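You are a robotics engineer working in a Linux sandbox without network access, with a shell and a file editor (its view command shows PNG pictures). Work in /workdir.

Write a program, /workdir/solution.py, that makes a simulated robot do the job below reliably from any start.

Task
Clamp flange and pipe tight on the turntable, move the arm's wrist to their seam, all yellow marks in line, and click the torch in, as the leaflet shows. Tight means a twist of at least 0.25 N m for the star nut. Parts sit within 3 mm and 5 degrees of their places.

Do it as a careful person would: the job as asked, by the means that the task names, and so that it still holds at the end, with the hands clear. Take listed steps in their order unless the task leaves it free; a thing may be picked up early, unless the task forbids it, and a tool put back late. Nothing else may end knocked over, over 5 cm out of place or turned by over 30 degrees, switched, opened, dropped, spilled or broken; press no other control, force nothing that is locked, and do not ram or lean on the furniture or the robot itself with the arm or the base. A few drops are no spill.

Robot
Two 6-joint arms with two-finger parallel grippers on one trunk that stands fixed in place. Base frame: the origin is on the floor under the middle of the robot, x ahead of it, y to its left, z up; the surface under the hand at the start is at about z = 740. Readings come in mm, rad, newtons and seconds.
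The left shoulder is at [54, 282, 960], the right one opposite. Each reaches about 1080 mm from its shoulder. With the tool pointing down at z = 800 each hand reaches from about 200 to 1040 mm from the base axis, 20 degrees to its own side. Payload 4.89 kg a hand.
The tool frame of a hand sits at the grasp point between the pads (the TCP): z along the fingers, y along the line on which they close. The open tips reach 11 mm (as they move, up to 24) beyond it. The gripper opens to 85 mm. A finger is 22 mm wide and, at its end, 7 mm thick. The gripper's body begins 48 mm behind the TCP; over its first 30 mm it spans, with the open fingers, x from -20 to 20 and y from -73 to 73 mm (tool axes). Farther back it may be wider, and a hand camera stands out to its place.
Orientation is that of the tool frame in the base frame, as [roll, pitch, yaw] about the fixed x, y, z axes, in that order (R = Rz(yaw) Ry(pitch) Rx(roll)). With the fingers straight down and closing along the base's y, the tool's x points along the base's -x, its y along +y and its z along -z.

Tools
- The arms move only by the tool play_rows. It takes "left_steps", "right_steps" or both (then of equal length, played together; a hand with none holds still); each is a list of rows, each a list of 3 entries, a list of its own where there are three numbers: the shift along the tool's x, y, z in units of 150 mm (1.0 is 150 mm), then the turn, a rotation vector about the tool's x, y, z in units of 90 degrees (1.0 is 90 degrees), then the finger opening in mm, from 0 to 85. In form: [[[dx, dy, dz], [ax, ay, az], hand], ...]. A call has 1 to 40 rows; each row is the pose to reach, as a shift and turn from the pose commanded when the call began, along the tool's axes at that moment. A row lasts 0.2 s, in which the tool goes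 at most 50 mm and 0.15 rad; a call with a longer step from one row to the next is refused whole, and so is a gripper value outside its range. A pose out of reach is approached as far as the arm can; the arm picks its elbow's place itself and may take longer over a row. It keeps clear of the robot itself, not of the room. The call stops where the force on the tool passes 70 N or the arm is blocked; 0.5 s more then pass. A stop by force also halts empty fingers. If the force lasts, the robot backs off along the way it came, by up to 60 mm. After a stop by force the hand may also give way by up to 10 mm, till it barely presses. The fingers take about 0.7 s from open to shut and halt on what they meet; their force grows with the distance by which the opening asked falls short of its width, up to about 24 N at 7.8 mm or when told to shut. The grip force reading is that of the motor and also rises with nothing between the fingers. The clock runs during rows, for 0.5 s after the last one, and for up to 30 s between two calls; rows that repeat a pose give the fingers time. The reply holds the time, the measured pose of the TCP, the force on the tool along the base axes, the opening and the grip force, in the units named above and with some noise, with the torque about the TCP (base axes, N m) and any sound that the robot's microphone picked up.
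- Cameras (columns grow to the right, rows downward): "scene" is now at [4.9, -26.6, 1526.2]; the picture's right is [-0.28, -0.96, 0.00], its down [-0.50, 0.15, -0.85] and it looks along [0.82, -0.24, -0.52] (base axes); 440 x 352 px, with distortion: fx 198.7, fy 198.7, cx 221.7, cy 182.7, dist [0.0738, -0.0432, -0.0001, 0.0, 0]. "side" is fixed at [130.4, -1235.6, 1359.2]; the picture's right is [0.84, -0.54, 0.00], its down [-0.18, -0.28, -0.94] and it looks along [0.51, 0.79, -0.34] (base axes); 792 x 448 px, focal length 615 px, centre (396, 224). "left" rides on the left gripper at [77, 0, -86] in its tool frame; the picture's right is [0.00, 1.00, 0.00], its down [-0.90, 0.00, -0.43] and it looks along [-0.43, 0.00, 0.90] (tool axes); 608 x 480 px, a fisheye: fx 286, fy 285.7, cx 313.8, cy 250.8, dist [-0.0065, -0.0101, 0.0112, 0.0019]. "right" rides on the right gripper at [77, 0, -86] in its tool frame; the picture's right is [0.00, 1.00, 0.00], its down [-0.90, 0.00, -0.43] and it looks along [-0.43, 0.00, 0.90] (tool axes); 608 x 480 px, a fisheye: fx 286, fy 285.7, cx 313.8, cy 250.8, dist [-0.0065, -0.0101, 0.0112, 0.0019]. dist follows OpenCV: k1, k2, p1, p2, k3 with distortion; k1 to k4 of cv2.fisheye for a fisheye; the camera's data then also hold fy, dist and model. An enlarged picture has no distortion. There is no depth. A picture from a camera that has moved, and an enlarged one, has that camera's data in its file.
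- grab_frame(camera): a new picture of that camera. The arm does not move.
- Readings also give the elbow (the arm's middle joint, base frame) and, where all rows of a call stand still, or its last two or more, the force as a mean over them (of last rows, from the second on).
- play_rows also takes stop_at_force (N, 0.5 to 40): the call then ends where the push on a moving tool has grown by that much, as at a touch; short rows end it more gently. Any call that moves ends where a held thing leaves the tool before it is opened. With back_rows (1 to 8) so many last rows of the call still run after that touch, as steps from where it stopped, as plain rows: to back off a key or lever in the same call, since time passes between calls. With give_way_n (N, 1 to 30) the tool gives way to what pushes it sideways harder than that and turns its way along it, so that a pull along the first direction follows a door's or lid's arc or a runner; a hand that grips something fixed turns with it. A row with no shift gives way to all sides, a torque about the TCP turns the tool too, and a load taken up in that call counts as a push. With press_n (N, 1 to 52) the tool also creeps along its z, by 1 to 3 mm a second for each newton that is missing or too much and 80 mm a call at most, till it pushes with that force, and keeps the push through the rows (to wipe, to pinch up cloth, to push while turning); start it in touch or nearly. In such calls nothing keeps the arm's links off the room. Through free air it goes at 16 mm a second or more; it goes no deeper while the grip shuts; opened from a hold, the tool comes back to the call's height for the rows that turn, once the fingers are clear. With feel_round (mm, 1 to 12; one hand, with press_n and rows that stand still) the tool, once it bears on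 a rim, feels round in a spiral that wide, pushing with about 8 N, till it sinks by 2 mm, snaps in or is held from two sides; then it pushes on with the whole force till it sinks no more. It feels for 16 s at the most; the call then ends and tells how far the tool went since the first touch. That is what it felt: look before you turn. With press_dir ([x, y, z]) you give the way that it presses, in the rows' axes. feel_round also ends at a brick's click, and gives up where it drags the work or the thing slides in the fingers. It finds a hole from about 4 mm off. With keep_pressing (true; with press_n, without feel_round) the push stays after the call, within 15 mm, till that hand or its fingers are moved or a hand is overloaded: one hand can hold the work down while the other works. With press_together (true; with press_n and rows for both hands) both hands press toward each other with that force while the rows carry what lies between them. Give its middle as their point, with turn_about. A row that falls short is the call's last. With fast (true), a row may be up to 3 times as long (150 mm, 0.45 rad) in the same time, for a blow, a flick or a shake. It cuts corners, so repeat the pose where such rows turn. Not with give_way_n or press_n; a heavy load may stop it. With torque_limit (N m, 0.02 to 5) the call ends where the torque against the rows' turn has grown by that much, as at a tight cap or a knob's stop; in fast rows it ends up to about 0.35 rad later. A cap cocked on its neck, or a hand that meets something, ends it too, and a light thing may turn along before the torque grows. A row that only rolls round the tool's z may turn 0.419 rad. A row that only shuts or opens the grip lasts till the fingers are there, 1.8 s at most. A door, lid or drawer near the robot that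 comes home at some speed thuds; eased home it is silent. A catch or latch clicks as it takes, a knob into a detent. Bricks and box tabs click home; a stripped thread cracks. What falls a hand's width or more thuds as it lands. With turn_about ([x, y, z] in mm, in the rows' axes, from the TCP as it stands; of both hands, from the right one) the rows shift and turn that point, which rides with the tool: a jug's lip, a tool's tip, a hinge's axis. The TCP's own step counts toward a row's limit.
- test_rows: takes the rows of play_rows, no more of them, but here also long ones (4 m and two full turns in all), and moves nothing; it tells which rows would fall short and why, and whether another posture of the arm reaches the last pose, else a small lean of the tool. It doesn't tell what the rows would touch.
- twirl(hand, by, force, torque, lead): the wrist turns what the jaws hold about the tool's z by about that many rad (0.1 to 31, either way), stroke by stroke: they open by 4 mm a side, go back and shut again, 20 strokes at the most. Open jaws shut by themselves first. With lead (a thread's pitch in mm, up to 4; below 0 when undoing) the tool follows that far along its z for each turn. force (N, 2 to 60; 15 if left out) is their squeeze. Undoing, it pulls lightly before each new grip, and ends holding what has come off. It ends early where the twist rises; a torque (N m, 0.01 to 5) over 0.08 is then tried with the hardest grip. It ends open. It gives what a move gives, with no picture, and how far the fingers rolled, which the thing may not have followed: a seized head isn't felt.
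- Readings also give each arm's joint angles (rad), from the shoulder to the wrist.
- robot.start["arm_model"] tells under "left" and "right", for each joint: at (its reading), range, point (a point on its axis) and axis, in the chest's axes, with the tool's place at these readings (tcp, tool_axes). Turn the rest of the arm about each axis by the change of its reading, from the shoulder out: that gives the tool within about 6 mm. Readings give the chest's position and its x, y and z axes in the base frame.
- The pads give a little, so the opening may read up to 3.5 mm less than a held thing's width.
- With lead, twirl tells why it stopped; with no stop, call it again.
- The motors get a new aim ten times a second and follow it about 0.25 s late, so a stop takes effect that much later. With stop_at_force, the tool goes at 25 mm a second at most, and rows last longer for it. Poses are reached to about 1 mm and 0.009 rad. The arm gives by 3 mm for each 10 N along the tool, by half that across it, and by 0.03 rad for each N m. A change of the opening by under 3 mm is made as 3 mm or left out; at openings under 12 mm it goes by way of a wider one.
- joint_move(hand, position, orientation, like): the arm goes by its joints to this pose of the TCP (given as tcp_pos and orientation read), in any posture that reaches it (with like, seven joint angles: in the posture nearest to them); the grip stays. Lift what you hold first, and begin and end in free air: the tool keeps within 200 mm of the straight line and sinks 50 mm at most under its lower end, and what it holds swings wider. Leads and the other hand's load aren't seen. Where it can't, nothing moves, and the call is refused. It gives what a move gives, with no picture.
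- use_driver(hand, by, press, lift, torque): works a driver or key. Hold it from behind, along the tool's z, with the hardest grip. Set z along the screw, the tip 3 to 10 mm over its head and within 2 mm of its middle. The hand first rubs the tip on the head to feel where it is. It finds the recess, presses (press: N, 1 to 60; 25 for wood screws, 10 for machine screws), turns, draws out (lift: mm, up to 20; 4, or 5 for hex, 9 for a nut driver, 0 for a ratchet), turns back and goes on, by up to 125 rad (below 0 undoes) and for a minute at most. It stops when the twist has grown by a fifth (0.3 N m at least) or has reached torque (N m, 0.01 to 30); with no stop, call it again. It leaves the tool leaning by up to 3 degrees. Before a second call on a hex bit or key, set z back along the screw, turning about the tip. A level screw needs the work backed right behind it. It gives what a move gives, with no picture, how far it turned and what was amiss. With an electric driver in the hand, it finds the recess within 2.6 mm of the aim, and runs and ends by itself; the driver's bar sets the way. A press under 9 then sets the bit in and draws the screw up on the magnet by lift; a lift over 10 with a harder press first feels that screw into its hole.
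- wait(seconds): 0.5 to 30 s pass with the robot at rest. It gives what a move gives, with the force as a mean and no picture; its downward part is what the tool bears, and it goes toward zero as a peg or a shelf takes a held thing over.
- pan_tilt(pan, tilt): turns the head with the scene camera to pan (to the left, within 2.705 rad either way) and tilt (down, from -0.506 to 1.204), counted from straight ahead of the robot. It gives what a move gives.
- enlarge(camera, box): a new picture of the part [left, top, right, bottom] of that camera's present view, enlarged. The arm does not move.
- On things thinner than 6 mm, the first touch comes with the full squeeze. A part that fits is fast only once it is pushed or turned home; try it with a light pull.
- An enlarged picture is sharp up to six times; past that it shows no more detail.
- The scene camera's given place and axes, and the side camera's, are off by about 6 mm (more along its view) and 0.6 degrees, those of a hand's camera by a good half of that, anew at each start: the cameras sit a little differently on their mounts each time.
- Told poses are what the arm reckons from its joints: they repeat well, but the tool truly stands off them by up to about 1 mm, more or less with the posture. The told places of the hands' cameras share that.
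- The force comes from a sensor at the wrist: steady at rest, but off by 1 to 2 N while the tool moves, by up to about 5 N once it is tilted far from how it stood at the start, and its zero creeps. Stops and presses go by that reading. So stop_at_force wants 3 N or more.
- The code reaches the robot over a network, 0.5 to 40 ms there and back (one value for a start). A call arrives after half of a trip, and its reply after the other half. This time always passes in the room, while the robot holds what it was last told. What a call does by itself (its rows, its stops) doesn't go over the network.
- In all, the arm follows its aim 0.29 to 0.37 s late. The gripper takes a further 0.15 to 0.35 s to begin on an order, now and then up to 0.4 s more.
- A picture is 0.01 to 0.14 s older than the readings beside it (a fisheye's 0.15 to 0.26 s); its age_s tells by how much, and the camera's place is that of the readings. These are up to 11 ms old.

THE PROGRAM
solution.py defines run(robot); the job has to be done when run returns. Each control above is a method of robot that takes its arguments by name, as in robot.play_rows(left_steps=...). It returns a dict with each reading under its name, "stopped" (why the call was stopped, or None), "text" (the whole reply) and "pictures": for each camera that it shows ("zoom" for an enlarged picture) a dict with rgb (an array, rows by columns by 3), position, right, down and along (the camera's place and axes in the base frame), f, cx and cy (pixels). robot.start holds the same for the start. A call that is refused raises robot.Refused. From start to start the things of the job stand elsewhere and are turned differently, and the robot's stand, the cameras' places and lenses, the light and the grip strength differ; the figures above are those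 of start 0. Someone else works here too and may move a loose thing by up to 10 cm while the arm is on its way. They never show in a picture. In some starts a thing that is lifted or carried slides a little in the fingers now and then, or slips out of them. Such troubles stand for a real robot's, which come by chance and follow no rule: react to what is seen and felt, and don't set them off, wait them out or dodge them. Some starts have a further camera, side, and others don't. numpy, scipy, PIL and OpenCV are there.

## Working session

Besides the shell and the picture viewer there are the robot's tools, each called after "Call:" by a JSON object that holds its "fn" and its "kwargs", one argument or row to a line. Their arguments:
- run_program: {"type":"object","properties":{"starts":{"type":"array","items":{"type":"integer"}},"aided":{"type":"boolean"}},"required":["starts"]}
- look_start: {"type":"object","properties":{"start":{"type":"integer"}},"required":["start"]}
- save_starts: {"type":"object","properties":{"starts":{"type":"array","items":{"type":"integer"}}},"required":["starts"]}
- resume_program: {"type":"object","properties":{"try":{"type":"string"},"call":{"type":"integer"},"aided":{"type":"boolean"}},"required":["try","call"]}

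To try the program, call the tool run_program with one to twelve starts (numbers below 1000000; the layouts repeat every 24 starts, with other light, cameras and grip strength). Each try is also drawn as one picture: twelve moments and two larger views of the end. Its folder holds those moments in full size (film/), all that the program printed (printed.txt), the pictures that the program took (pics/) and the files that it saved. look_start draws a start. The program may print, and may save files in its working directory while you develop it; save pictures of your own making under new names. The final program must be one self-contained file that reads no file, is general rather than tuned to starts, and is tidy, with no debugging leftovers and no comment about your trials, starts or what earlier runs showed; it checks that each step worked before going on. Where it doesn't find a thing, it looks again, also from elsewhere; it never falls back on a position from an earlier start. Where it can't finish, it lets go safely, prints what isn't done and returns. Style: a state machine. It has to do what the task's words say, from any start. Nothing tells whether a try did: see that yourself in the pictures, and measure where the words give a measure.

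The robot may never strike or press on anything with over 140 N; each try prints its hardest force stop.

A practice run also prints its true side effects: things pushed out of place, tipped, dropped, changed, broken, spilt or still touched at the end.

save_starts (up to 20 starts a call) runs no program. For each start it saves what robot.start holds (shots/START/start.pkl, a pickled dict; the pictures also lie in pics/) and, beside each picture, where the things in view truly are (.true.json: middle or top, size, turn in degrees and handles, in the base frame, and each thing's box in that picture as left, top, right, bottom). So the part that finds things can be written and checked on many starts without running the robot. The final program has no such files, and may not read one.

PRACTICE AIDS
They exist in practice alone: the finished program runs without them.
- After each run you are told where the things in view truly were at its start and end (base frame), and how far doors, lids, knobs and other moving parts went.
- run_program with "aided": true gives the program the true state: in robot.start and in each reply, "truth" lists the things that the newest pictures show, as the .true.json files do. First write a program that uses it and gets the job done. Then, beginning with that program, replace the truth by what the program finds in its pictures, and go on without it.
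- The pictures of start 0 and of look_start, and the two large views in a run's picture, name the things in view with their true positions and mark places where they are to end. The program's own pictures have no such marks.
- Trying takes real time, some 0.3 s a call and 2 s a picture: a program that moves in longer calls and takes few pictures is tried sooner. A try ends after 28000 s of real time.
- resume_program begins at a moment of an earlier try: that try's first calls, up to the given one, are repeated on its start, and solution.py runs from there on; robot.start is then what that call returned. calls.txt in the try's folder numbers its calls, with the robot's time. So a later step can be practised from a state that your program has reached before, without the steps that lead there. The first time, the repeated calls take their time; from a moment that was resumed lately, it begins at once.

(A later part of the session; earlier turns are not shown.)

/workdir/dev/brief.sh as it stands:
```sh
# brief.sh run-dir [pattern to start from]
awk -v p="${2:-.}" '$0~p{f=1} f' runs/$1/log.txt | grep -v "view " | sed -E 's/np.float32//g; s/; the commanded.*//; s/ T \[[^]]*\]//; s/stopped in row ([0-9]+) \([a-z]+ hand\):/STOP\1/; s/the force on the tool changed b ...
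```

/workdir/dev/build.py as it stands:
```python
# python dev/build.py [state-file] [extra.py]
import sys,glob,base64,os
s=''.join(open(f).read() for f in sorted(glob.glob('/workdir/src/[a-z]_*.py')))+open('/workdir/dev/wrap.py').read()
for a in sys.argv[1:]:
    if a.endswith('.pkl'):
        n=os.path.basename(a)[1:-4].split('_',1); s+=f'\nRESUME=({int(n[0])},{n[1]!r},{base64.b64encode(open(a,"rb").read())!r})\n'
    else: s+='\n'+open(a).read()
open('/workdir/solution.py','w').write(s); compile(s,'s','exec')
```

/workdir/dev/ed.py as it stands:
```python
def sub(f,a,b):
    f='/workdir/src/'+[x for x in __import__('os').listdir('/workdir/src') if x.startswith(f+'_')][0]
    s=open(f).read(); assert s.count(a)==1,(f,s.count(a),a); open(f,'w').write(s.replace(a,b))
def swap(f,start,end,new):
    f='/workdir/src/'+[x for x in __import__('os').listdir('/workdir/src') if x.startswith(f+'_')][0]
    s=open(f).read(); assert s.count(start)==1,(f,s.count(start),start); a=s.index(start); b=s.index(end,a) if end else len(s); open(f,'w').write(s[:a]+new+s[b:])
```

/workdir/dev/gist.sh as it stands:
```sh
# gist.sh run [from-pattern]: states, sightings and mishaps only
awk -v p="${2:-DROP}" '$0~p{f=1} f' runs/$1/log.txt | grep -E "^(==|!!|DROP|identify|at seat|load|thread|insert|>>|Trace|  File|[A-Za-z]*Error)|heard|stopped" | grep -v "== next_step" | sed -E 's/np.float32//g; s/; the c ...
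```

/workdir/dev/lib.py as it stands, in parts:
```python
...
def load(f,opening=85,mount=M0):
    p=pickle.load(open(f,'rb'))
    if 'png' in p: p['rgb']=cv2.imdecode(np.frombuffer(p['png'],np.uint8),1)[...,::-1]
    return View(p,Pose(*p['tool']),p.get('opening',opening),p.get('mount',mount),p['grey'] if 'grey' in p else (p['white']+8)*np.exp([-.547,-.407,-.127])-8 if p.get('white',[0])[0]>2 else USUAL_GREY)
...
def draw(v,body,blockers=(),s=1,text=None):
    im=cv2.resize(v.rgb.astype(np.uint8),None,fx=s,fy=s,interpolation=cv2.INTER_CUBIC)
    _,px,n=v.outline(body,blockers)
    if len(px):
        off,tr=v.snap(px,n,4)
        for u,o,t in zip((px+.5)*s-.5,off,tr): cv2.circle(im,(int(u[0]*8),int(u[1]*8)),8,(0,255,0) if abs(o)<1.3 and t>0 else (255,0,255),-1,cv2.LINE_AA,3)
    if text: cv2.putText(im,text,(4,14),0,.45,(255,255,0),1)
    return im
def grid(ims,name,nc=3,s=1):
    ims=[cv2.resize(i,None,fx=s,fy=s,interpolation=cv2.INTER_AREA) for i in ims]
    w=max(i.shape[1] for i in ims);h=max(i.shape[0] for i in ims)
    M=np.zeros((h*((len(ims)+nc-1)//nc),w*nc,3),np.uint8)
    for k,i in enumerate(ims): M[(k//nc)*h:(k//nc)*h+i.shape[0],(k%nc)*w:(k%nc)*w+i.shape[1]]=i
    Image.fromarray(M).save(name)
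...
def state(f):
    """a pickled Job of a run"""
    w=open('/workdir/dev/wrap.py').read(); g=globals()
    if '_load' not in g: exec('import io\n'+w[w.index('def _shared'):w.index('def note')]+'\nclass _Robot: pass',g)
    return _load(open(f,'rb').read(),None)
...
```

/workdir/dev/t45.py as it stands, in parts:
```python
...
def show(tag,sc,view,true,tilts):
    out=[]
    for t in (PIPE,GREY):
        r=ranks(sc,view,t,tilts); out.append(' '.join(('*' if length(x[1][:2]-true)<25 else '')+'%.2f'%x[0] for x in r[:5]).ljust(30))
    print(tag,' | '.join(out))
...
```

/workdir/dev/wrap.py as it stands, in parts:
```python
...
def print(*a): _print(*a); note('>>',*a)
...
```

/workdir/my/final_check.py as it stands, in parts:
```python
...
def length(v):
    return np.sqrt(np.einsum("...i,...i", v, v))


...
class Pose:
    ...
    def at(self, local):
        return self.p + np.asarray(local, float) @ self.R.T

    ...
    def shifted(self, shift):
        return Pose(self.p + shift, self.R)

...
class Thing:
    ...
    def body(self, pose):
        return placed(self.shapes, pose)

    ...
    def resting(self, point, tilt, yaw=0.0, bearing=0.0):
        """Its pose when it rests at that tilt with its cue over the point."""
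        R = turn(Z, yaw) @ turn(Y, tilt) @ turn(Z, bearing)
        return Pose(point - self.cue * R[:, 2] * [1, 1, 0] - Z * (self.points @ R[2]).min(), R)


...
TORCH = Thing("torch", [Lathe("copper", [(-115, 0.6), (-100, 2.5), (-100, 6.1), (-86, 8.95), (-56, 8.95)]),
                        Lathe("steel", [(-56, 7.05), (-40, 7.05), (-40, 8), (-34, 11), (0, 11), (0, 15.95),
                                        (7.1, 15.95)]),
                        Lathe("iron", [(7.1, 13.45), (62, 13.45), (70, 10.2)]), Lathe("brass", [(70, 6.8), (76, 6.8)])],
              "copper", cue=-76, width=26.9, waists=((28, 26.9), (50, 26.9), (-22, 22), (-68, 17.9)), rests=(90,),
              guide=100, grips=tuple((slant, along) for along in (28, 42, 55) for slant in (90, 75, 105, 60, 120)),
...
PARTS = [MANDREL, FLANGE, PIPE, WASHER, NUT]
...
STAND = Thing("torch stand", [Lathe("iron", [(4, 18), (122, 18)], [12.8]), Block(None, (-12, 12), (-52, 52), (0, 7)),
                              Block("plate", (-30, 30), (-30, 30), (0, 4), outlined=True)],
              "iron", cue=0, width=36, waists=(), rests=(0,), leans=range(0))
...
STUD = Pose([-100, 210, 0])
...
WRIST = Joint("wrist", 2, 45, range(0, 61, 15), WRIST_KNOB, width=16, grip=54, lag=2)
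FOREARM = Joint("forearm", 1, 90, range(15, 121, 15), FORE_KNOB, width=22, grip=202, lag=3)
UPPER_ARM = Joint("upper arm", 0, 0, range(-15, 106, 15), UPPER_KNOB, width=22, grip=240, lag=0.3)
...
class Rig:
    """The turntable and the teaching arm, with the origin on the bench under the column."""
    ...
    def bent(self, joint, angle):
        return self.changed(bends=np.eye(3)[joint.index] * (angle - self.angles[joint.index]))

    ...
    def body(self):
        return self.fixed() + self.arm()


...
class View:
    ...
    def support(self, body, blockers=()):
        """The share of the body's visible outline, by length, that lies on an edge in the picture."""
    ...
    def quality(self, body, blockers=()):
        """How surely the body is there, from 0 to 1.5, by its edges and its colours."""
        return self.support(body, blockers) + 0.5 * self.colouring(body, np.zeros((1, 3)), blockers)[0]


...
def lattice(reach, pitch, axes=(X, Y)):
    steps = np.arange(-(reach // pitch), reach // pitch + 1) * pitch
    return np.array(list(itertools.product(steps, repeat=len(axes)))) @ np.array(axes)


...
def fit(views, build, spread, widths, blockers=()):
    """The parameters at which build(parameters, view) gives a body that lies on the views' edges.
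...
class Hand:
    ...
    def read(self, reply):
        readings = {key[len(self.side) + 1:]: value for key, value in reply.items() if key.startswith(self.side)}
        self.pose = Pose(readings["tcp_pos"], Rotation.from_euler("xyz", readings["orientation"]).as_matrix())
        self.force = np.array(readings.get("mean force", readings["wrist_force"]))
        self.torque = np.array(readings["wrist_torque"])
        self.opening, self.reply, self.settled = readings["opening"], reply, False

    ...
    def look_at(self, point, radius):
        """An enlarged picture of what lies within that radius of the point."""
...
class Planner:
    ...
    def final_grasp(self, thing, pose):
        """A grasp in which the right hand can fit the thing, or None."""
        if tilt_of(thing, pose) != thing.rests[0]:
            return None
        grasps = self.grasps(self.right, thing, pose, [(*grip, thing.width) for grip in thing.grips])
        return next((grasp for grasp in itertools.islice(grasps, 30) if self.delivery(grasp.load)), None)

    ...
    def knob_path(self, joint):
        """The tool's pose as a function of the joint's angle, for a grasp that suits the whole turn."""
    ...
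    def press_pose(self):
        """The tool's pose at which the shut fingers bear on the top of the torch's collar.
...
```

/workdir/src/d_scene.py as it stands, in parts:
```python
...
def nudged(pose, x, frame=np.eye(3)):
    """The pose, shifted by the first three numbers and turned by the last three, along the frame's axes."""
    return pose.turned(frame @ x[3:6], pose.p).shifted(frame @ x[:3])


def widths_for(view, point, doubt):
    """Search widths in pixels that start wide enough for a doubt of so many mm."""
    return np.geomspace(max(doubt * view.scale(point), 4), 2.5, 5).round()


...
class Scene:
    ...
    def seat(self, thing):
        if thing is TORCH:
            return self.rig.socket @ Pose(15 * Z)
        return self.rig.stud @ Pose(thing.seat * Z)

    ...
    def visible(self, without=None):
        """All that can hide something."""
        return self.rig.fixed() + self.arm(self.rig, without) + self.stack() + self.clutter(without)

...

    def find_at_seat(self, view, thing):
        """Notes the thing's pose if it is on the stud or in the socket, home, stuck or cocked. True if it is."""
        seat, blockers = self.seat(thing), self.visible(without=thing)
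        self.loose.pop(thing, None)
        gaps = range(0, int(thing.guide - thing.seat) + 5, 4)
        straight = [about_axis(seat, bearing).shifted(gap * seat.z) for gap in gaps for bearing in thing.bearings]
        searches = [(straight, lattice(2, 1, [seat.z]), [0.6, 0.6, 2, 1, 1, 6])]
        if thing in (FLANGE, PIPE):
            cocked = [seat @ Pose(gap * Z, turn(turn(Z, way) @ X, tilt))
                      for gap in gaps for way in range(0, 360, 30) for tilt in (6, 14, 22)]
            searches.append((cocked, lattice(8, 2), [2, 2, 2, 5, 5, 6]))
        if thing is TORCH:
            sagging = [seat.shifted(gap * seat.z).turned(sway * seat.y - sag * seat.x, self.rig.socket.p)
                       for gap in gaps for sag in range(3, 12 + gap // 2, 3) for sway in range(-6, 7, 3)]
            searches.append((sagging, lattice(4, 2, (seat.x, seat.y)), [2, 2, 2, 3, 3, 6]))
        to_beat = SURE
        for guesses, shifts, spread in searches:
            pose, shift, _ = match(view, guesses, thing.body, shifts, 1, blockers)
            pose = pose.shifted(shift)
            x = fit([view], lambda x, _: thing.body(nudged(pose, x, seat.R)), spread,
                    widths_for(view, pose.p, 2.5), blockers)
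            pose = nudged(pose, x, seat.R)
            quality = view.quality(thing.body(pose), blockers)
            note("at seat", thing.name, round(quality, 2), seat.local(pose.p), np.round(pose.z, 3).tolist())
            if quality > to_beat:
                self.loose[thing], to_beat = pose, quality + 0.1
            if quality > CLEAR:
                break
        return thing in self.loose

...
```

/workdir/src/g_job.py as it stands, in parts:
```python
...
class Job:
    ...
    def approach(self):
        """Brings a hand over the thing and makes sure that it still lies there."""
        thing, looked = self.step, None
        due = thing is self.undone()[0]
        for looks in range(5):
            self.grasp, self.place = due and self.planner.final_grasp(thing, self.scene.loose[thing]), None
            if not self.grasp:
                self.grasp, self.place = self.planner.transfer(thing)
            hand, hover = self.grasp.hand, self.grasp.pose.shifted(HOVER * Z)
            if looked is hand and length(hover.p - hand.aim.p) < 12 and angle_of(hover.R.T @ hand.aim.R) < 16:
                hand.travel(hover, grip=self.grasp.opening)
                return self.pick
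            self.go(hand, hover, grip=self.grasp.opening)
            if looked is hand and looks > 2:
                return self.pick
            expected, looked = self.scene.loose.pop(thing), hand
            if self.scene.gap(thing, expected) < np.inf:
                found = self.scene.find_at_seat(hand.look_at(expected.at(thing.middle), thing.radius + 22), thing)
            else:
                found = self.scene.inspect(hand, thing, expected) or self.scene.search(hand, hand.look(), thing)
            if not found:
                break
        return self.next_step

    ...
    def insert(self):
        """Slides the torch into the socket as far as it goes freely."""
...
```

Call:
{"fn": "run_program", "kwargs": {
  "starts": [144,145,146,147,148,149,150,151,152,153,154,155]
}}

```text
start 144: the program ran to its end; ended at 795 s after 314 calls; force stops 0; side effects: none; picture: runs/038_start144/film.png
truly, at the start (base frame, mm): copper mandrel middle [706.0, -52.0, 758.0], turned -99.0 degrees; steel flange middle [851.0, 43.0, 746.0], turned 94.0 degrees; pipe stub middle [718.0, 58.0, 765.0], turned -52.0 degrees; brass clamp washer middle [983.0, 39.0, 745.0], turned -174.0 degrees; star nut middle [796.0, 250.0, 755.0], turned -110.0 degrees; teaching torch middle [893.0, -489.0, 756.0], turned -45.0 degrees; forearm middle [788.0, -352.0, 910.0], turned to 45.0 degrees (shut 15.0, open 120.0); wrist middle [743.0, -412.0, 901.0], turned to 0.0 degrees (shut 0.0, open 60.0); upper arm middle [856.0, -340.0, 945.0], turned to 90.0 degrees (shut -15.0, open 105.0)
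truly, at the end (base frame, mm): copper mandrel middle [820.0, -130.0, 825.0], turned -102.0 degrees; steel flange middle [821.0, -130.0, 821.0], turned 89.0 degrees; pipe stub middle [820.0, -130.0, 852.0], turned -71.0 degrees; brass clamp washer middle [820.0, -130.0, 882.0], turned 166.0 degrees; star nut middle [820.0, -130.0, 902.0], turned 171.0 degrees; teaching torch middle [821.0, -217.0, 897.0], turned -80.0 degrees
truly, parts that move: forearm turns from 15 (shut) to 120 (open) degrees: 45 at the start, 44.2 to 91.4 on the way, 90.2 at the end; wrist turns from 0 (shut) to 60 (open) degrees: 0 at the start, 0 to 60 on the way, 45.4 at the end; upper arm turns from -15 (shut) to 105 (open) degrees: 90 at the start, -0.5 to 90.2 on the way, -0.3 at the end
Trouble: the star nut slipped out
Trouble: the torch was let go
end: attempts {'washer': 2, 'star nut': 6, 'wrist': 2, 'torch': 5}

start 145: the program ran to its end; ended at 671 s after 259 calls; force stops 0; side effects: none; picture: runs/038_start145/film.png
truly, at the start (base frame, mm): copper mandrel middle [844.0, 55.0, 758.0], turned 43.0 degrees; steel flange middle [728.0, 75.0, 746.0], turned 124.0 degrees; pipe stub middle [939.0, 47.0, 765.0], turned 107.0 degrees; brass clamp washer middle [722.0, 191.0, 745.0], turned 83.0 degrees; star nut middle [872.0, 166.0, 755.0], turned -170.0 degrees; teaching torch middle [908.0, -583.0, 756.0], turned -143.0 degrees; forearm middle [788.0, -352.0, 910.0], turned to 45.0 degrees (shut 15.0, open 120.0); wrist middle [743.0, -412.0, 901.0], turned to 0.0 degrees (shut 0.0, open 60.0); upper arm middle [856.0, -340.0, 945.0], turned to 90.0 degrees (shut -15.0, open 105.0)
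truly, at the end (base frame, mm): copper mandrel middle [820.0, -130.0, 825.0], turned 38.0 degrees; steel flange middle [820.0, -130.0, 821.0], turned 106.0 degrees; pipe stub middle [819.0, -130.0, 852.0], turned 61.0 degrees; brass clamp washer middle [820.0, -130.0, 882.0], turned 63.0 degrees; star nut middle [820.0, -130.0, 902.0], turned 139.0 degrees; teaching torch middle [820.0, -218.0, 897.0], turned -152.0 degrees
truly, parts that move: forearm turns from 15 (shut) to 120 (open) degrees: 45 at the start, 44.7 to 90.5 on the way, 90.3 at the end; wrist turns from 0 (shut) to 60 (open) degrees: 0 at the start, 0 to 52 on the way, 45.4 at the end; upper arm turns from -15 (shut) to 105 (open) degrees: 90 at the start, -0.4 to 90.2 on the way, -0.2 at the end
Trouble: the torch was let go
end: attempts {'star nut': 2, 'wrist': 2, 'torch': 5}

start 146: the program ran to its end; ended at 686 s after 272 calls; force stops 0; side effects: none; picture: runs/038_start146/film.png
truly, at the start (base frame, mm): copper mandrel middle [736.0, 141.0, 758.0], turned 162.0 degrees; steel flange middle [679.0, -191.0, 746.0], turned 37.0 degrees; pipe stub middle [907.0, 12.0, 765.0], turned 82.0 degrees; brass clamp washer middle [696.0, -28.0, 745.0], turned -7.0 degrees; star nut middle [750.0, 52.0, 755.0], turned 103.0 degrees; teaching torch middle [822.0, -486.0, 756.0], turned -158.0 degrees; forearm middle [788.0, -352.0, 910.0], turned to 45.0 degrees (shut 15.0, open 120.0); wrist middle [743.0, -412.0, 901.0], turned to 0.0 degrees (shut 0.0, open 60.0); upper arm middle [856.0, -340.0, 945.0], turned to 90.0 degrees (shut -15.0, open 105.0)
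truly, at the end (base frame, mm): copper mandrel middle [820.0, -130.0, 825.0], turned 144.0 degrees; steel flange middle [820.0, -130.0, 821.0], turned 31.0 degrees; pipe stub middle [820.0, -130.0, 852.0], turned 77.0 degrees; brass clamp washer middle [820.0, -130.0, 882.0], turned -12.0 degrees; star nut middle [820.0, -130.0, 902.0], turned 65.0 degrees; teaching torch middle [820.0, -217.0, 897.0], turned 140.0 degrees
truly, parts that move: forearm turns from 15 (shut) to 120 (open) degrees: 45 at the start, 44.8 to 91.3 on the way, 90.1 at the end; wrist turns from 0 (shut) to 60 (open) degrees: 0 at the start, 0 to 60 on the way, 45.4 at the end; upper arm turns from -15 (shut) to 105 (open) degrees: 90 at the start, -0.3 to 90.3 on the way, -0.2 at the end
Trouble: the fingers didn't close on the star nut
Trouble: the torch was let go
end: attempts {'star nut': 4, 'wrist': 2, 'torch': 5}

start 147: the program ran to its end; ended at 666 s after 253 calls; force stops 0; side effects: none; picture: runs/038_start147/film.png
truly, at the start (base frame, mm): copper mandrel middle [682.0, -50.0, 758.0], turned 112.0 degrees; steel flange middle [863.0, -20.0, 746.0], turned -2.0 degrees; pipe stub middle [810.0, 99.0, 765.0], turned 31.0 degrees; brass clamp washer middle [674.0, -263.0, 745.0], turned -90.0 degrees; star nut middle [679.0, 38.0, 755.0], turned -146.0 degrees; teaching torch middle [861.0, -600.0, 754.0], turned 129.0 degrees; forearm middle [788.0, -452.0, 910.0], turned to 45.0 degrees (shut 15.0, open 120.0); wrist middle [743.0, -512.0, 901.0], turned to 0.0 degrees (shut 0.0, open 60.0); upper arm middle [855.0, -440.0, 945.0], turned to 90.0 degrees (shut -15.0, open 105.0)
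truly, at the end (base frame, mm): copper mandrel middle [820.0, -230.0, 825.0], turned 100.0 degrees; steel flange middle [820.0, -230.0, 821.0], turned -11.0 degrees; pipe stub middle [820.0, -230.0, 852.0], turned 1.0 degrees; brass clamp washer middle [820.0, -230.0, 882.0], turned -90.0 degrees; star nut middle [820.0, -230.0, 902.0], turned 163.0 degrees; teaching torch middle [820.0, -317.0, 897.0], turned -148.0 degrees; wrist middle [829.0, -328.0, 893.0], turned to 45.4 degrees (shut 0.0, open 60.0)
truly, parts that move: forearm turns from 15 (shut) to 120 (open) degrees: 45 at the start, 44.7 to 90.6 on the way, 90.2 at the end; wrist turns from 0 (shut) to 60 (open) degrees: 0 at the start, 0 to 45.6 on the way, 45.4 at the end; upper arm turns from -15 (shut) to 105 (open) degrees: 90 at the start, -0.5 to 90.2 on the way, -0.2 at the end
Trouble: the flange slipped out
Trouble: the torch was let go
end: attempts {'flange': 4, 'torch': 4}

start 148: the program ran to its end; ended at 757 s after 301 calls; force stops 0; side effects: none; picture: runs/038_start148/film.png
truly, at the start (base frame, mm): copper mandrel middle [753.0, 144.0, 758.0], turned 108.0 degrees; steel flange middle [715.0, -36.0, 746.0], turned -85.0 degrees; pipe stub middle [883.0, 116.0, 765.0], turned -170.0 degrees; brass clamp washer middle [786.0, 217.0, 745.0], turned 154.0 degrees; star nut middle [751.0, 36.0, 755.0], turned 14.0 degrees; teaching torch middle [777.0, -595.0, 756.0], turned -114.0 degrees; wrist middle [793.0, -362.0, 901.0], turned to 0.0 degrees (shut 0.0, open 60.0); forearm middle [838.0, -302.0, 910.0], turned to 45.0 degrees (shut 15.0, open 120.0); upper arm middle [906.0, -290.0, 945.0], turned to 90.0 degrees (shut -15.0, open 105.0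)
truly, at the end (base frame, mm): copper mandrel middle [870.0, -80.0, 825.0], turned 84.0 degrees; steel flange middle [870.0, -79.0, 821.0], turned -92.0 degrees; pipe stub middle [870.0, -79.0, 852.0], turned -175.0 degrees; brass clamp washer middle [870.0, -80.0, 882.0], turned 134.0 degrees; star nut middle [870.0, -80.0, 902.0], turned -38.0 degrees; teaching torch middle [870.0, -168.0, 897.0], turned 82.0 degrees
truly, parts that move: wrist turns from 0 (shut) to 60 (open) degrees: 0 at the start, 0 to 50.2 on the way, 45.4 at the end; forearm turns from 15 (shut) to 120 (open) degrees: 45 at the start, 44.8 to 91 on the way, 90.2 at the end; upper arm turns from -15 (shut) to 105 (open) degrees: 90 at the start, -0.4 to 90.3 on the way, -0 at the end
Trouble: the flange slipped out
Trouble: the torch slipped out
Trouble: the torch slipped out
Trouble: the torch was let go
end: attempts {'flange': 4, 'wrist': 2, 'torch': 11}

start 149: the program ran to its end; ended at 672 s after 255 calls; force stops 0; side effects: none; picture: runs/038_start149/film.png
truly, at the start (base frame, mm): copper mandrel middle [838.0, -34.0, 758.0], turned -101.0 degrees; steel flange middle [783.0, 75.0, 746.0], turned -12.0 degrees; pipe stub middle [701.0, 83.0, 765.0], turned 128.0 degrees; brass clamp washer middle [875.0, 37.0, 745.0], turned -107.0 degrees; star nut middle [731.0, -68.0, 755.0], turned -116.0 degrees; teaching torch middle [903.0, -629.0, 756.0], turned -117.0 degrees; wrist middle [743.0, -462.0, 901.0], turned to 0.0 degrees (shut 0.0, open 60.0); forearm middle [788.0, -402.0, 910.0], turned to 45.0 degrees (shut 15.0, open 120.0); upper arm middle [856.0, -390.0, 945.0], turned to 90.0 degrees (shut -15.0, open 105.0)
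truly, at the end (base frame, mm): copper mandrel middle [820.0, -180.0, 825.0], turned -104.0 degrees; steel flange middle [819.0, -180.0, 821.0], turned -19.0 degrees; pipe stub middle [819.0, -180.0, 852.0], turned 108.0 degrees; brass clamp washer middle [820.0, -180.0, 882.0], turned -112.0 degrees; star nut middle [820.0, -180.0, 902.0], turned -143.0 degrees; teaching torch middle [820.0, -268.0, 897.0], turned 159.0 degrees; wrist middle [828.0, -278.0, 893.0], turned to 45.3 degrees (shut 0.0, open 60.0)
truly, parts that move: wrist turns from 0 (shut) to 60 (open) degrees: 0 at the start, 0 to 60 on the way, 45.3 at the end; forearm turns from 15 (shut) to 120 (open) degrees: 45 at the start, 44.7 to 90.8 on the way, 90.2 at the end; upper arm turns from -15 (shut) to 105 (open) degrees: 90 at the start, -0.3 to 90.1 on the way, -0.1 at the end
Trouble: the torch was let go
end: attempts {'wrist': 2, 'torch': 5}

start 150: the program ran to its end; ended at 726 s after 299 calls; force stops 0; side effects: none; picture: runs/038_start150/film.png
truly, at the start (base frame, mm): copper mandrel middle [855.0, 89.0, 758.0], turned -64.0 degrees; steel flange middle [675.0, -139.0, 746.0], turned -159.0 degrees; pipe stub middle [662.0, 218.0, 765.0], turned -118.0 degrees; brass clamp washer middle [837.0, 190.0, 745.0], turned 149.0 degrees; star nut middle [691.0, 4.0, 755.0], turned 166.0 degrees; teaching torch middle [1042.0, -404.0, 756.0], turned -7.0 degrees; forearm middle [788.0, -302.0, 910.0], turned to 45.0 degrees (shut 15.0, open 120.0); wrist middle [743.0, -362.0, 901.0], turned to 0.0 degrees (shut 0.0, open 60.0); upper arm middle [856.0, -290.0, 945.0], turned to 90.0 degrees (shut -15.0, open 105.0)
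truly, at the end (base frame, mm): copper mandrel middle [820.0, -80.0, 825.0], turned -49.0 degrees; steel flange middle [820.0, -80.0, 821.0], turned -161.0 degrees; pipe stub middle [820.0, -79.0, 852.0], turned -127.0 degrees; brass clamp washer middle [820.0, -80.0, 882.0], turned 129.0 degrees; star nut middle [820.0, -80.0, 902.0], turned 130.0 degrees; teaching torch middle [820.0, -167.0, 897.0], turned 104.0 degrees
truly, parts that move: forearm turns from 15 (shut) to 120 (open) degrees: 45 at the start, 44.6 to 90.3 on the way, 90.2 at the end; wrist turns from 0 (shut) to 60 (open) degrees: 0 at the start, 0 to 51.9 on the way, 45.4 at the end; upper arm turns from -15 (shut) to 105 (open) degrees: 90 at the start, -0.4 to 90.3 on the way, -0.2 at the end
Trouble: the fingers didn't close on the mandrel
Trouble: the flange slipped out
Trouble: the torch was let go
end: attempts {'mandrel': 4, 'flange': 4, 'wrist': 2, 'torch': 6}

start 151: the program ran to its end; ended at 775 s after 304 calls; force stops 0; side effects: none; picture: runs/038_start151/film.png
truly, at the start (base frame, mm): copper mandrel middle [853.0, 97.0, 758.0], turned -42.0 degrees; steel flange middle [671.0, -36.0, 746.0], turned 93.0 degrees; pipe stub middle [813.0, 237.0, 765.0], turned -88.0 degrees; brass clamp washer middle [693.0, -197.0, 745.0], turned -74.0 degrees; star nut middle [682.0, 43.0, 755.0], turned 95.0 degrees; teaching torch middle [906.0, -453.0, 756.0], turned -113.0 degrees; wrist middle [743.0, -362.0, 901.0], turned to 0.0 degrees (shut 0.0, open 60.0); forearm middle [788.0, -302.0, 910.0], turned to 45.0 degrees (shut 15.0, open 120.0); upper arm middle [856.0, -290.0, 945.0], turned to 90.0 degrees (shut -15.0, open 105.0)
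truly, at the end (base frame, mm): copper mandrel middle [820.0, -80.0, 825.0], turned -36.0 degrees; steel flange middle [820.0, -80.0, 821.0], turned 72.0 degrees; pipe stub middle [820.0, -80.0, 852.0], turned -113.0 degrees; brass clamp washer middle [820.0, -80.0, 882.0], turned -69.0 degrees; star nut middle [820.0, -80.0, 902.0], turned 62.0 degrees; teaching torch middle [821.0, -167.0, 897.0], turned 180.0 degrees
truly, parts that move: wrist turns from 0 (shut) to 60 (open) degrees: 0 at the start, 0 to 60 on the way, 45.4 at the end; forearm turns from 15 (shut) to 120 (open) degrees: 45 at the start, 44.5 to 90.9 on the way, 90.3 at the end; upper arm turns from -15 (shut) to 105 (open) degrees: 90 at the start, -0.6 to 90.2 on the way, -0.3 at the end
Trouble: the pipe slipped out
Trouble: the torch was let go
Trouble: the torch slipped out
end: attempts {'pipe': 4, 'wrist': 2, 'torch': 8}

start 152: the program ran to its end; ended at 918 s after 378 calls; force stops 0; side effects: none; picture: runs/038_start152/film.png
truly, at the start (base frame, mm): copper mandrel middle [832.0, 105.0, 758.0], turned 34.0 degrees; steel flange middle [836.0, 190.0, 746.0], turned -86.0 degrees; pipe stub middle [925.0, 173.0, 765.0], turned 66.0 degrees; brass clamp washer middle [740.0, -22.0, 745.0], turned -12.0 degrees; star nut middle [965.0, 257.0, 755.0], turned -66.0 degrees; teaching torch middle [857.0, -449.0, 754.0], turned -154.0 degrees; wrist middle [793.0, -312.0, 901.0], turned to 0.0 degrees (shut 0.0, open 60.0); forearm middle [838.0, -252.0, 910.0], turned to 45.0 degrees (shut 15.0, open 120.0); upper arm middle [906.0, -240.0, 945.0], turned to 90.0 degrees (shut -15.0, open 105.0)
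truly, at the end (base frame, mm): copper mandrel middle [870.0, -30.0, 825.0], turned 36.0 degrees; steel flange middle [870.0, -30.0, 821.0], turned -99.0 degrees; pipe stub middle [870.0, -30.0, 852.0], turned 55.0 degrees; brass clamp washer middle [870.0, -30.0, 882.0], turned -9.0 degrees; star nut middle [870.0, -30.0, 902.0], turned -101.0 degrees; teaching torch middle [869.0, -170.0, 918.0], turned 159.0 degrees
truly, parts that move: wrist turns from 0 (shut) to 60 (open) degrees: 0 at the start, 0 to 60 on the way, 60 at the end; forearm turns from 15 (shut) to 120 (open) degrees: 45 at the start, 44.2 to 90.3 on the way, 90 at the end; upper arm turns from -15 (shut) to 105 (open) degrees: 90 at the start, -0.2 to 90.2 on the way, -0.2 at the end
Trouble: the flange slipped out
Trouble: the washer slipped out
Trouble: the torch was let go
Not done: wrist, torch
end: attempts {'flange': 4, 'pipe': 2, 'washer': 4, 'star nut': 2, 'torch': 28}

start 153: the program ran to its end; ended at 765 s after 289 calls; force stops 0; side effects: none; picture: runs/038_start153/film.png
truly, at the start (base frame, mm): copper mandrel middle [847.0, 16.0, 758.0], turned -178.0 degrees; steel flange middle [687.0, -36.0, 746.0], turned 108.0 degrees; pipe stub middle [927.0, 22.0, 765.0], turned -140.0 degrees; brass clamp washer middle [910.0, 128.0, 745.0], turned -10.0 degrees; star nut middle [956.0, 220.0, 755.0], turned -24.0 degrees; teaching torch middle [801.0, -510.0, 756.0], turned 110.0 degrees; forearm middle [788.0, -352.0, 910.0], turned to 45.0 degrees (shut 15.0, open 120.0); wrist middle [743.0, -412.0, 901.0], turned to 0.0 degrees (shut 0.0, open 60.0); upper arm middle [856.0, -340.0, 945.0], turned to 90.0 degrees (shut -15.0, open 105.0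)
truly, at the end (base frame, mm): copper mandrel middle [820.0, -130.0, 825.0], turned 175.0 degrees; steel flange middle [820.0, -131.0, 821.0], turned 103.0 degrees; pipe stub middle [820.0, -130.0, 852.0], turned -137.0 degrees; brass clamp washer middle [820.0, -130.0, 882.0], turned -21.0 degrees; star nut middle [820.0, -130.0, 902.0], turned -80.0 degrees; teaching torch middle [820.0, -218.0, 897.0], turned -152.0 degrees
truly, parts that move: forearm turns from 15 (shut) to 120 (open) degrees: 45 at the start, 44.7 to 91.6 on the way, 90.3 at the end; wrist turns from 0 (shut) to 60 (open) degrees: 0 at the start, 0 to 47.8 on the way, 45.3 at the end; upper arm turns from -15 (shut) to 105 (open) degrees: 90 at the start, -0.3 to 90.2 on the way, -0.1 at the end
Trouble: the torch was let go
Trouble: the torch slipped out
end: attempts {'star nut': 2, 'wrist': 2, 'torch': 8}

start 154: the program ran to its end; ended at 724 s after 292 calls; force stops 0; side effects: none; picture: runs/038_start154/film.png
truly, at the start (base frame, mm): copper mandrel middle [803.0, 180.0, 758.0], turned -149.0 degrees; steel flange middle [679.0, -217.0, 746.0], turned 27.0 degrees; pipe stub middle [687.0, 15.0, 765.0], turned -1.0 degrees; brass clamp washer middle [663.0, 129.0, 745.0], turned -106.0 degrees; star nut middle [989.0, 139.0, 755.0], turned 39.0 degrees; teaching torch middle [865.0, -473.0, 756.0], turned 29.0 degrees; forearm middle [788.0, -352.0, 910.0], turned to 45.0 degrees (shut 15.0, open 120.0); wrist middle [743.0, -412.0, 901.0], turned to 0.0 degrees (shut 0.0, open 60.0); upper arm middle [856.0, -340.0, 945.0], turned to 90.0 degrees (shut -15.0, open 105.0)
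truly, at the end (base frame, mm): copper mandrel middle [820.0, -130.0, 825.0], turned -157.0 degrees; steel flange middle [820.0, -129.0, 821.0], turned 20.0 degrees; pipe stub middle [820.0, -130.0, 852.0], turned -6.0 degrees; brass clamp washer middle [820.0, -130.0, 882.0], turned -131.0 degrees; star nut middle [820.0, -130.0, 902.0], turned -13.0 degrees; teaching torch middle [820.0, -217.0, 897.0], turned 178.0 degrees
truly, parts that move: forearm turns from 15 (shut) to 120 (open) degrees: 45 at the start, 44.7 to 90.9 on the way, 90.1 at the end; wrist turns from 0 (shut) to 60 (open) degrees: 0 at the start, 0 to 60 on the way, 45.4 at the end; upper arm turns from -15 (shut) to 105 (open) degrees: 90 at the start, -0.4 to 90.3 on the way, -0.2 at the end
Trouble: the mandrel slipped out
Trouble: the torch was let go
end: attempts {'mandrel': 4, 'star nut': 2, 'wrist': 2, 'torch': 5}

start 155: the program ran to its end; ended at 739 s after 293 calls; force stops 0; side effects: none; picture: runs/038_start155/film.png
truly, at the start (base frame, mm): copper mandrel middle [654.0, -19.0, 758.0], turned -2.0 degrees; steel flange middle [715.0, -121.0, 746.0], turned -150.0 degrees; pipe stub middle [929.0, -11.0, 765.0], turned 58.0 degrees; brass clamp washer middle [848.0, 77.0, 745.0], turned -144.0 degrees; star nut middle [730.0, 140.0, 755.0], turned -137.0 degrees; teaching torch middle [782.0, -682.0, 756.0], turned -162.0 degrees; wrist middle [743.0, -412.0, 901.0], turned to 0.0 degrees (shut 0.0, open 60.0); forearm middle [788.0, -352.0, 910.0], turned to 45.0 degrees (shut 15.0, open 120.0); upper arm middle [856.0, -340.0, 945.0], turned to 90.0 degrees (shut -15.0, open 105.0)
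truly, at the end (base frame, mm): copper mandrel middle [820.0, -130.0, 825.0], turned -5.0 degrees; steel flange middle [820.0, -130.0, 821.0], turned -158.0 degrees; pipe stub middle [820.0, -130.0, 852.0], turned 53.0 degrees; brass clamp washer middle [820.0, -130.0, 882.0], turned -149.0 degrees; star nut middle [820.0, -130.0, 902.0], turned 171.0 degrees; teaching torch middle [820.0, -218.0, 897.0], turned -19.0 degrees
truly, parts that move: wrist turns from 0 (shut) to 60 (open) degrees: 0 at the start, 0 to 60 on the way, 45.3 at the end; forearm turns from 15 (shut) to 120 (open) degrees: 45 at the start, 44.6 to 90.3 on the way, 90.3 at the end; upper arm turns from -15 (shut) to 105 (open) degrees: 90 at the start, -0.3 to 90.1 on the way, -0.1 at the end
Trouble: the flange slipped out
Trouble: the torch slipped out
Trouble: the torch was let go
end: attempts {'flange': 4, 'wrist': 2, 'torch': 8}
```

```bash
cd /workdir && sh dev/gist.sh 038_start152 "DROP torch" 120 | head -30; sh dev/brief.sh 038_start152 "DROP torch" | grep joints | head; for r in 038_start146 038_start150 037_start140; do echo "-- $r"; grep -B12 -A14 "didn't close" runs/$r/log.txt | grep -v "view " | sed -E 's/np.float32//g; s/ T \[[^]]*\]//' | cut -c1-130 | grep -E "^(==|identify|>>)|op [0-4]"; done
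```

```text
DROP torch short of its goal by 79
262  638.5 r [ 859.  -207.5  258.9] z [0.67, -0.04, -0.74] q6 63 F [-0.8  0.3 -3.2] op 52.8 heard: click
>> Trouble: the torch was let go
== recover torch call 263
== check_seat torch call 265
at seat torch 0.6 [ 0.3  0.2 62.1] [0.013, -0.863, 0.505]
at seat torch 1.35 [ 1.2 13.  57.4] [-0.022, -0.944, 0.328]
== approach torch call 273
at seat torch 0.83 [-0.   0.3 58.8] [0.003, -0.857, 0.515]
at seat torch 0.81 [ 3.9 36.  54.7] [-0.022, -0.998, 0.065]
== find torch call 276
== check_seat torch call 292
at seat torch 0.63 [ 0.2  0.1 61.5] [0.011, -0.863, 0.506]
at seat torch 1.33 [ 0.9 12.9 57.1] [-0.018, -0.946, 0.324]
== approach torch call 299
at seat torch 0.81 [-0.5  0.3 58.8] [0.003, -0.856, 0.517]
at seat torch 0.78 [ 0.7 24.2 63.7] [-0.029, -0.957, 0.287]
== find torch call 302
== check_seat torch call 319
at seat torch 0.65 [ 0.3  0.3 61.9] [0.012, -0.863, 0.506]
at seat torch 1.32 [ 1.4 12.9 57.4] [-0.023, -0.944, 0.33]
== approach torch call 325
at seat torch 0.83 [-0.5  0.4 58.7] [0.001, -0.856, 0.517]
at seat torch 0.83 [ 1.1 24.1 63.6] [-0.019, -0.958, 0.287]
== find torch call 328
== check_seat torch call 345
at seat torch 0.64 [ 0.3  0.1 62. ] [0.014, -0.862, 0.507]
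at seat torch 1.32 [ 1.4 12.7 57.5] [-0.022, -0.944, 0.329]
== approach torch call 351
at seat torch 0.81 [-0.5  0.4 58.7] [0.001, -0.858, 0.514]
joints [-0.2 89.8 52. ] [-0.  -0.4 -0. ] 0.48 0.42
joints [-0.3 90.1 60.2] [-0.  -0.4 -0.1] 0.64 1.13
joints [-0.5 90.2 50.5] [ 0.  -0.1 -0.1] 0.5 0.34
joints [-0.5 90.2 60.3] [ 0.  -0.1 -0.1] 0.73 1.18
joints [-0.5 90.3 60.4] [ 0.1 -0.2 -0. ] 0.69 1.18
joints [-0.5 90.3 60.4] [ 0.1 -0.2 -0. ] 0.69 1.18
joints [-0.6 90.4 60.3] [ 0.  -0.3 -0. ] 0.68 1.16
joints [-0.6 90.4 60.3] [ 0.  -0.3 -0. ] 0.69 1.16
joints [-0.7 90.5 60.2] [ 0.  -0.2  0. ] 0.68 1.16
joints [-0.7 90.5 60.3] [ 0.  -0.2  0. ] 0.68 1.17
-- 038_start146
== next_step washer call 115
== approach star nut call 115
identify star nut [1.35] [750.8  51.4 740. ] [0. 0. 1.]
== pick star nut call 119
121  183.2 r [750.8  51.1  30.3] z [0.01, 0.0, -1.0] q6 -3 F [ 0.7 -0.4 -0.1] op 0.0 
>> Trouble: the fingers didn't close on the star nut
== recover star nut call 121
122  184.4 r [750.8  51.1  30.3] z [0.01, 0.0, -1.0] q6 -3 F [ 0.7 -0.4 -0.1] op 20.0 
123  186.7 r [750.6  51.4  70.5] z [0.01, 0.0, -1.0] q6 -3 F [ 0.5  0.1 -0.7] op 20.0 
== next_step star nut call 123
== find star nut call 123
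identify star nut [1.37] [715.2 -13.3 740. ] [ 0. -0.  1.]
== next_step star nut call 127
== approach star nut call 127
-- 038_start150
identify star nut [1.37] [691.1   5.6 740. ] [ 0. -0.  1.]
== next_step None call 51
== approach mandrel call 51
 52   75.7 r [849.9  90.   98.4] z [0.41, 0.11, -0.91] q6 10 F [0.5 0.1 1.2] op 49.1 
 53   76.8 r [850.   89.8  98.5] z [0.41, 0.11, -0.91] q6 10 F [ 0.1 -0.3  1.2] op 49.1 
identify mandrel [1.32] [855.6  89.3 740.1] [0. 0. 1.]
 55   77.9 r [851.6  88.7  98.5] z [0.41, 0.11, -0.91] q6 10 F [ 0.2 -0.2  1.3] op 49.1 
== pick mandrel call 55
 56   80.9 r [851.5  88.7  38.3] z [0.41, 0.11, -0.91] q6 10 F [0.4 0.  1. ] op 49.1 
 57   82.6 r [851.5  88.7  38.1] z [0.41, 0.11, -0.91] q6 10 F [0.5 0.1 1.2] op 0.0 
>> Trouble: the fingers didn't close on the mandrel
== recover mandrel call 57
 58   84.1 r [851.5  88.7  38.1] z [0.41, 0.11, -0.91] q6 10 F [0.5 0.1 1.3] op 19.9 
 59   86.4 r [834.9  84.3  74.7] z [0.41, 0.11, -0.91] q6 10 F [0.5 0.1 0.8] op 19.9 
== check_seat mandrel call 59
== next_step mandrel call 62
== find mandrel call 62
-- 037_start140
identify star nut [1.41] [848.1   7.1 740. ] [ 0. -0.  1.]
== next_step None call 51
== approach mandrel call 51
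 52   69.9 r [751.9 188.3  98.8] z [0.36, 0.21, -0.91] q6 3 F [-0.3 -0.5 -1. ] op 49.1 
 53   70.9 r [752.1 188.4  98.3] z [0.37, 0.21, -0.91] q6 3 F [-0.6 -0.7 -1.2] op 49.1 
identify mandrel [1.35] [756.4 189.1 740. ] [0. 0. 1.]
 55   72.0 r [751.9 187.5  98.5] z [0.37, 0.21, -0.91] q6 3 F [-0.5 -0.6 -1.7] op 49.1 
== pick mandrel call 55
 56   75.1 r [752.  187.3  38.3] z [0.37, 0.21, -0.91] q6 3 F [-0.2 -0.4 -1. ] op 49.1 
 57   76.8 r [752.  187.3  38.2] z [0.37, 0.21, -0.91] q6 3 F [-0.2 -0.4 -1.1] op 0.0 
>> Trouble: the fingers didn't close on the mandrel
== recover mandrel call 57
 58   78.1 r [752.  187.3  38.2] z [0.37, 0.21, -0.91] q6 3 F [-0.2 -0.4 -1.1] op 20.0 
 59   80.4 r [737.3 178.9  74.2] z [0.37, 0.21, -0.91] q6 3 F [-0.3 -0.8 -1.6] op 20.0 
== next_step mandrel call 59
== find mandrel call 59
identify flange [1.09] [964.2  18.7 740. ] [-0. -0.  1.]
identify pipe [1.5] [779.1  16.8 740. ] [ 0. -0.  1.]
identify washer [1.44] [962.9 176.4 740. ] [-0. -0.  1.]
```

```bash
cd /workdir && cat > dev/t66.py <<'E'
exec(open('/workdir/dev/lib.py').read())
run='038_start152'
job=state(f'runs/{run}/s273_approach.pkl'); S=job.scene; print(S.rig.angles); ims=[]; P=S.loose[TORCH]
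vs=[load(f'runs/{run}/v{n}.pkl') for n in (273,276)]
for v in vs: ims.append(draw(v,TORCH.body(P),S.visible(TORCH)))
v=vs[1]; seat=S.seat(TORCH); b=S.visible(TORCH); print(v.quality(TORCH.body(P),b))
x=fit([v],lambda x,_: TORCH.body(nudged(P,x,seat.R)),[2,2,2,3,3,6],widths_for(v,P.p,2.5),b); Q=nudged(P,x,seat.R); print(x,v.quality(TORCH.body(Q),b),v.support(TORCH.body(Q),b))
ims.append(draw(v,TORCH.body(Q),b))
grid(ims,'my/show.png',3,.8)
E
python dev/t66.py
```

```text
[-0. 90. 60.]
1.1649892
[-0.08  0.88 -0.87 -0.77  0.06  0.02] 1.3237513 0.8512238439340919
```

View /workdir/my/show.png

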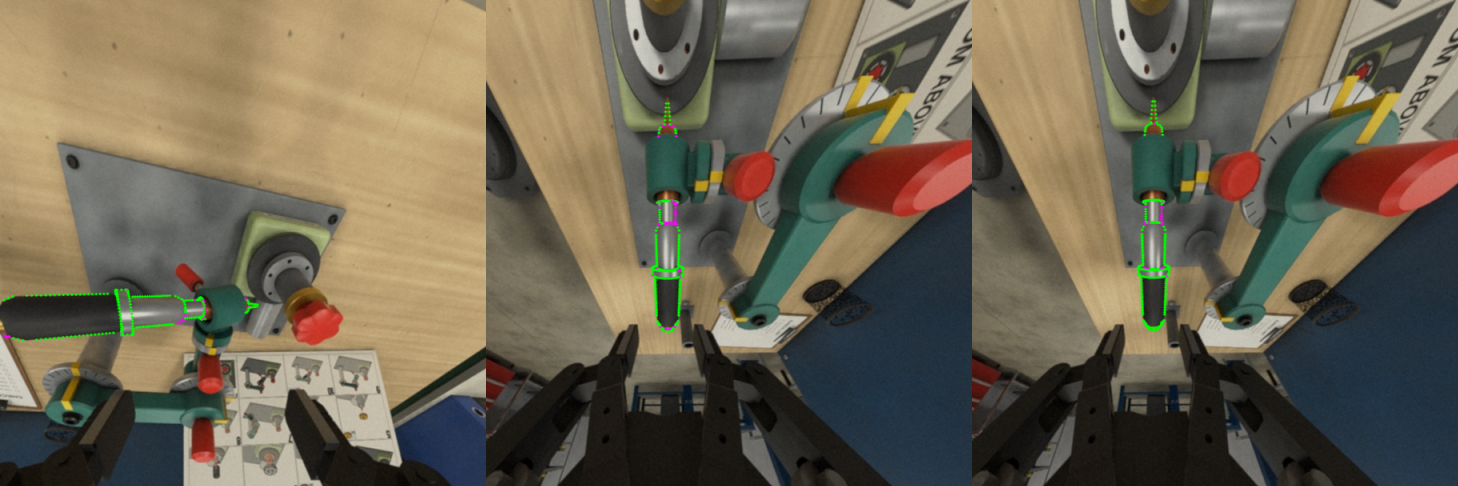

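```bash
cd /workdir && python - <<'E'
import sys; sys.path.insert(0,'dev')
from ed import *
sub('d','def find_at_seat(self, view, thing):','def find_at_seat(self, view, thing, expected=None):')
sub('d','''        searches = [(straight, lattice(2, 1, [seat.z]), [0.6, 0.6, 2, 1, 1, 6])]
''','''        searches = [([expected], np.zeros((1, 3)), [2, 2, 2, 3, 3, 6])] if expected else []
        searches.append((straight, lattice(2, 1, [seat.z]), [0.6, 0.6, 2, 1, 1, 6]))
''')
sub('g','''                found = self.scene.find_at_seat(hand.look_at(expected.at(thing.middle), thing.radius + 22), thing)
''','''                view = hand.look_at(expected.at(thing.middle), thing.radius + 22)
                found = self.scene.find_at_seat(view, thing, expected)
''')
E
python dev/build.py runs/038_start152/s273_approach.pkl
```

```text
(no output)
```

Call:
{"fn": "resume_program", "kwargs": {
  "try": "runs/038_start152",
  "call": 273
}}

```text
start 152: the program ran to its end; ended at 795 s after 60 calls; force stops 0; side effects: none; picture: runs/039_start152/film.png
truly, at the start (base frame, mm): copper mandrel middle [832.0, 105.0, 758.0], turned 34.0 degrees; steel flange middle [836.0, 190.0, 746.0], turned -86.0 degrees; pipe stub middle [925.0, 173.0, 765.0], turned 66.0 degrees; brass clamp washer middle [740.0, -22.0, 745.0], turned -12.0 degrees; star nut middle [965.0, 257.0, 755.0], turned -66.0 degrees; teaching torch middle [857.0, -449.0, 754.0], turned -154.0 degrees; wrist middle [793.0, -312.0, 901.0], turned to 0.0 degrees (shut 0.0, open 60.0); forearm middle [838.0, -252.0, 910.0], turned to 45.0 degrees (shut 15.0, open 120.0); upper arm middle [906.0, -240.0, 945.0], turned to 90.0 degrees (shut -15.0, open 105.0)
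truly, at the end (base frame, mm): copper mandrel middle [870.0, -30.0, 825.0], turned 36.0 degrees; steel flange middle [870.0, -30.0, 821.0], turned -99.0 degrees; pipe stub middle [870.0, -30.0, 852.0], turned 55.0 degrees; brass clamp washer middle [870.0, -30.0, 882.0], turned -9.0 degrees; star nut middle [870.0, -30.0, 902.0], turned -101.0 degrees; teaching torch middle [870.0, -117.0, 897.0], turned -165.0 degrees
truly, parts that move: wrist turns from 0 (shut) to 60 (open) degrees: 0 at the start, 0 to 60 on the way, 45.4 at the end; forearm turns from 15 (shut) to 120 (open) degrees: 45 at the start, 44.2 to 90.3 on the way, 90.3 at the end; upper arm turns from -15 (shut) to 105 (open) degrees: 90 at the start, -0.4 to 90.2 on the way, -0.2 at the end
end: attempts {'flange': 4, 'pipe': 2, 'washer': 4, 'star nut': 2, 'wrist': 2, 'torch': 6}
```

```bash
cd /workdir && cat > dev/t68.py <<'E'
exec(open('/workdir/dev/lib.py').read())
import time
note=lambda *a:None
job=state('runs/038_start145/s051_approach.pkl') if os.path.exists('runs/038_start145/s051_approach.pkl') else state(sorted(glob.glob('runs/038_start145/s*_approach.pkl'))[0])
S,P=job.scene,job.planner; R=job.right
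base0=S.rig.base; loose0=dict(S.loose); leaf0=S.leaflet
print('shoulder',R.shoulder,'stud',S.rig.stud.p)
for sx in map(int,sys.argv[1].split(',')):
  for sy in (-330,-280,-230,-130,-30,20,70):
    d=np.array([sx,sy,740.])-base0.at(STUD.p); d[2]=0
    S.rig=Rig(base0.shifted(d),[90,45,0]); S.leaflet=leaf0 and leaf0.shifted(d); S.loose={STAND:loose0[STAND].shifted(d)}; S.fitted=[]; out=[]
    for part in PARTS:
        pose=part.resting(np.array([700.,sy+230,740]),0); S.loose[part]=pose
        g=P.final_grasp(part,pose); del S.loose[part]; S.fitted.append(part); out.append('+' if g else part.name)
    for j in (WRIST,FOREARM,UPPER_ARM):
        try: P.knob_path(j); out.append('+')
        except Mishap: out.append(j.name)
        S.rig=S.rig.bent(j,j.goal)
    ok=0
    for yaw in (0,90,180,270):
        pose=TORCH.resting(S.rig.base.at([-200,-230,0]),90,yaw); S.loose[TORCH]=pose; ok+=bool(P.final_grasp(TORCH,pose))
    out.append(f'torch {ok}/4'); S.loose[TORCH]=S.seat(TORCH)
    try: P.press_pose(); out.append('+')
    except Mishap: out.append('press')
    print(sx,sy,round(length((S.rig.stud.p-R.shoulder)[:2])),' '.join(out),flush=True)
E
(timeout 560 python dev/t68.py 720,820 > my/a.txt 2>&1 &) ; timeout 560 python dev/t68.py 870,920 > my/b.txt 2>&1; sleep 5; cat my/a.txt my/b.txt
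```

```text
shoulder [  59.9 -420.1  960.1] stud [ 819.67 -130.9   739.89]
720 -330 666 + + + + + + + + torch 4/4 +
720 -280 675 + + + + + + + + torch 4/4 +
720 -230 687 + + + + + + + + torch 4/4 +
720 -130 721 + + + + + + + + torch 3/4 +
720 -30 767 + + + + + + + + torch 3/4 +
720 20 793 + + + + star nut + + + torch 3/4 +
720 70 822 + + + + star nut + + + torch 4/4 +
820 -330 765 + + + + + + + + torch 4/4 +
820 -280 773 + + + + + + + + torch 4/4 +
820 -230 784 + + + + + + + + torch 4/4 +
820 -130 814 + + + + + + + + torch 4/4 +
820 -30 854 + + + + + + + + torch 3/4 +
820 20 878 + + + + star nut + + + torch 3/4 +
820 70 904 + + + + star nut + + + torch 3/4 +
shoulder [  59.9 -420.1  960.1] stud [ 819.67 -130.9   739.89]
870 -330 815 + + + + + + + + torch 4/4 +
870 -280 822 + + + + + + + + torch 4/4 +
870 -230 832 + + + + + + + + torch 4/4 +
870 -130 860 + + + + + + + + torch 4/4 +
870 -30 899 + + + + + + + + torch 3/4 +
870 20 922 + + + + star nut + + + torch 3/4 press
870 70 947 + + + + star nut + + + torch 3/4 press
920 -330 865 + + + + + + + + torch 4/4 +
920 -280 871 + + + + + + + + torch 4/4 +
920 -230 881 + + + + + + + + torch 4/4 +
920 -130 908 + + + + star nut + + + torch 4/4 press
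920 -30 944 + + + + star nut + + + torch 3/4 press
920 20 966 + + + + star nut + + + torch 3/4 press
920 70 990 + + + + star nut + + + torch 3/4 press
```

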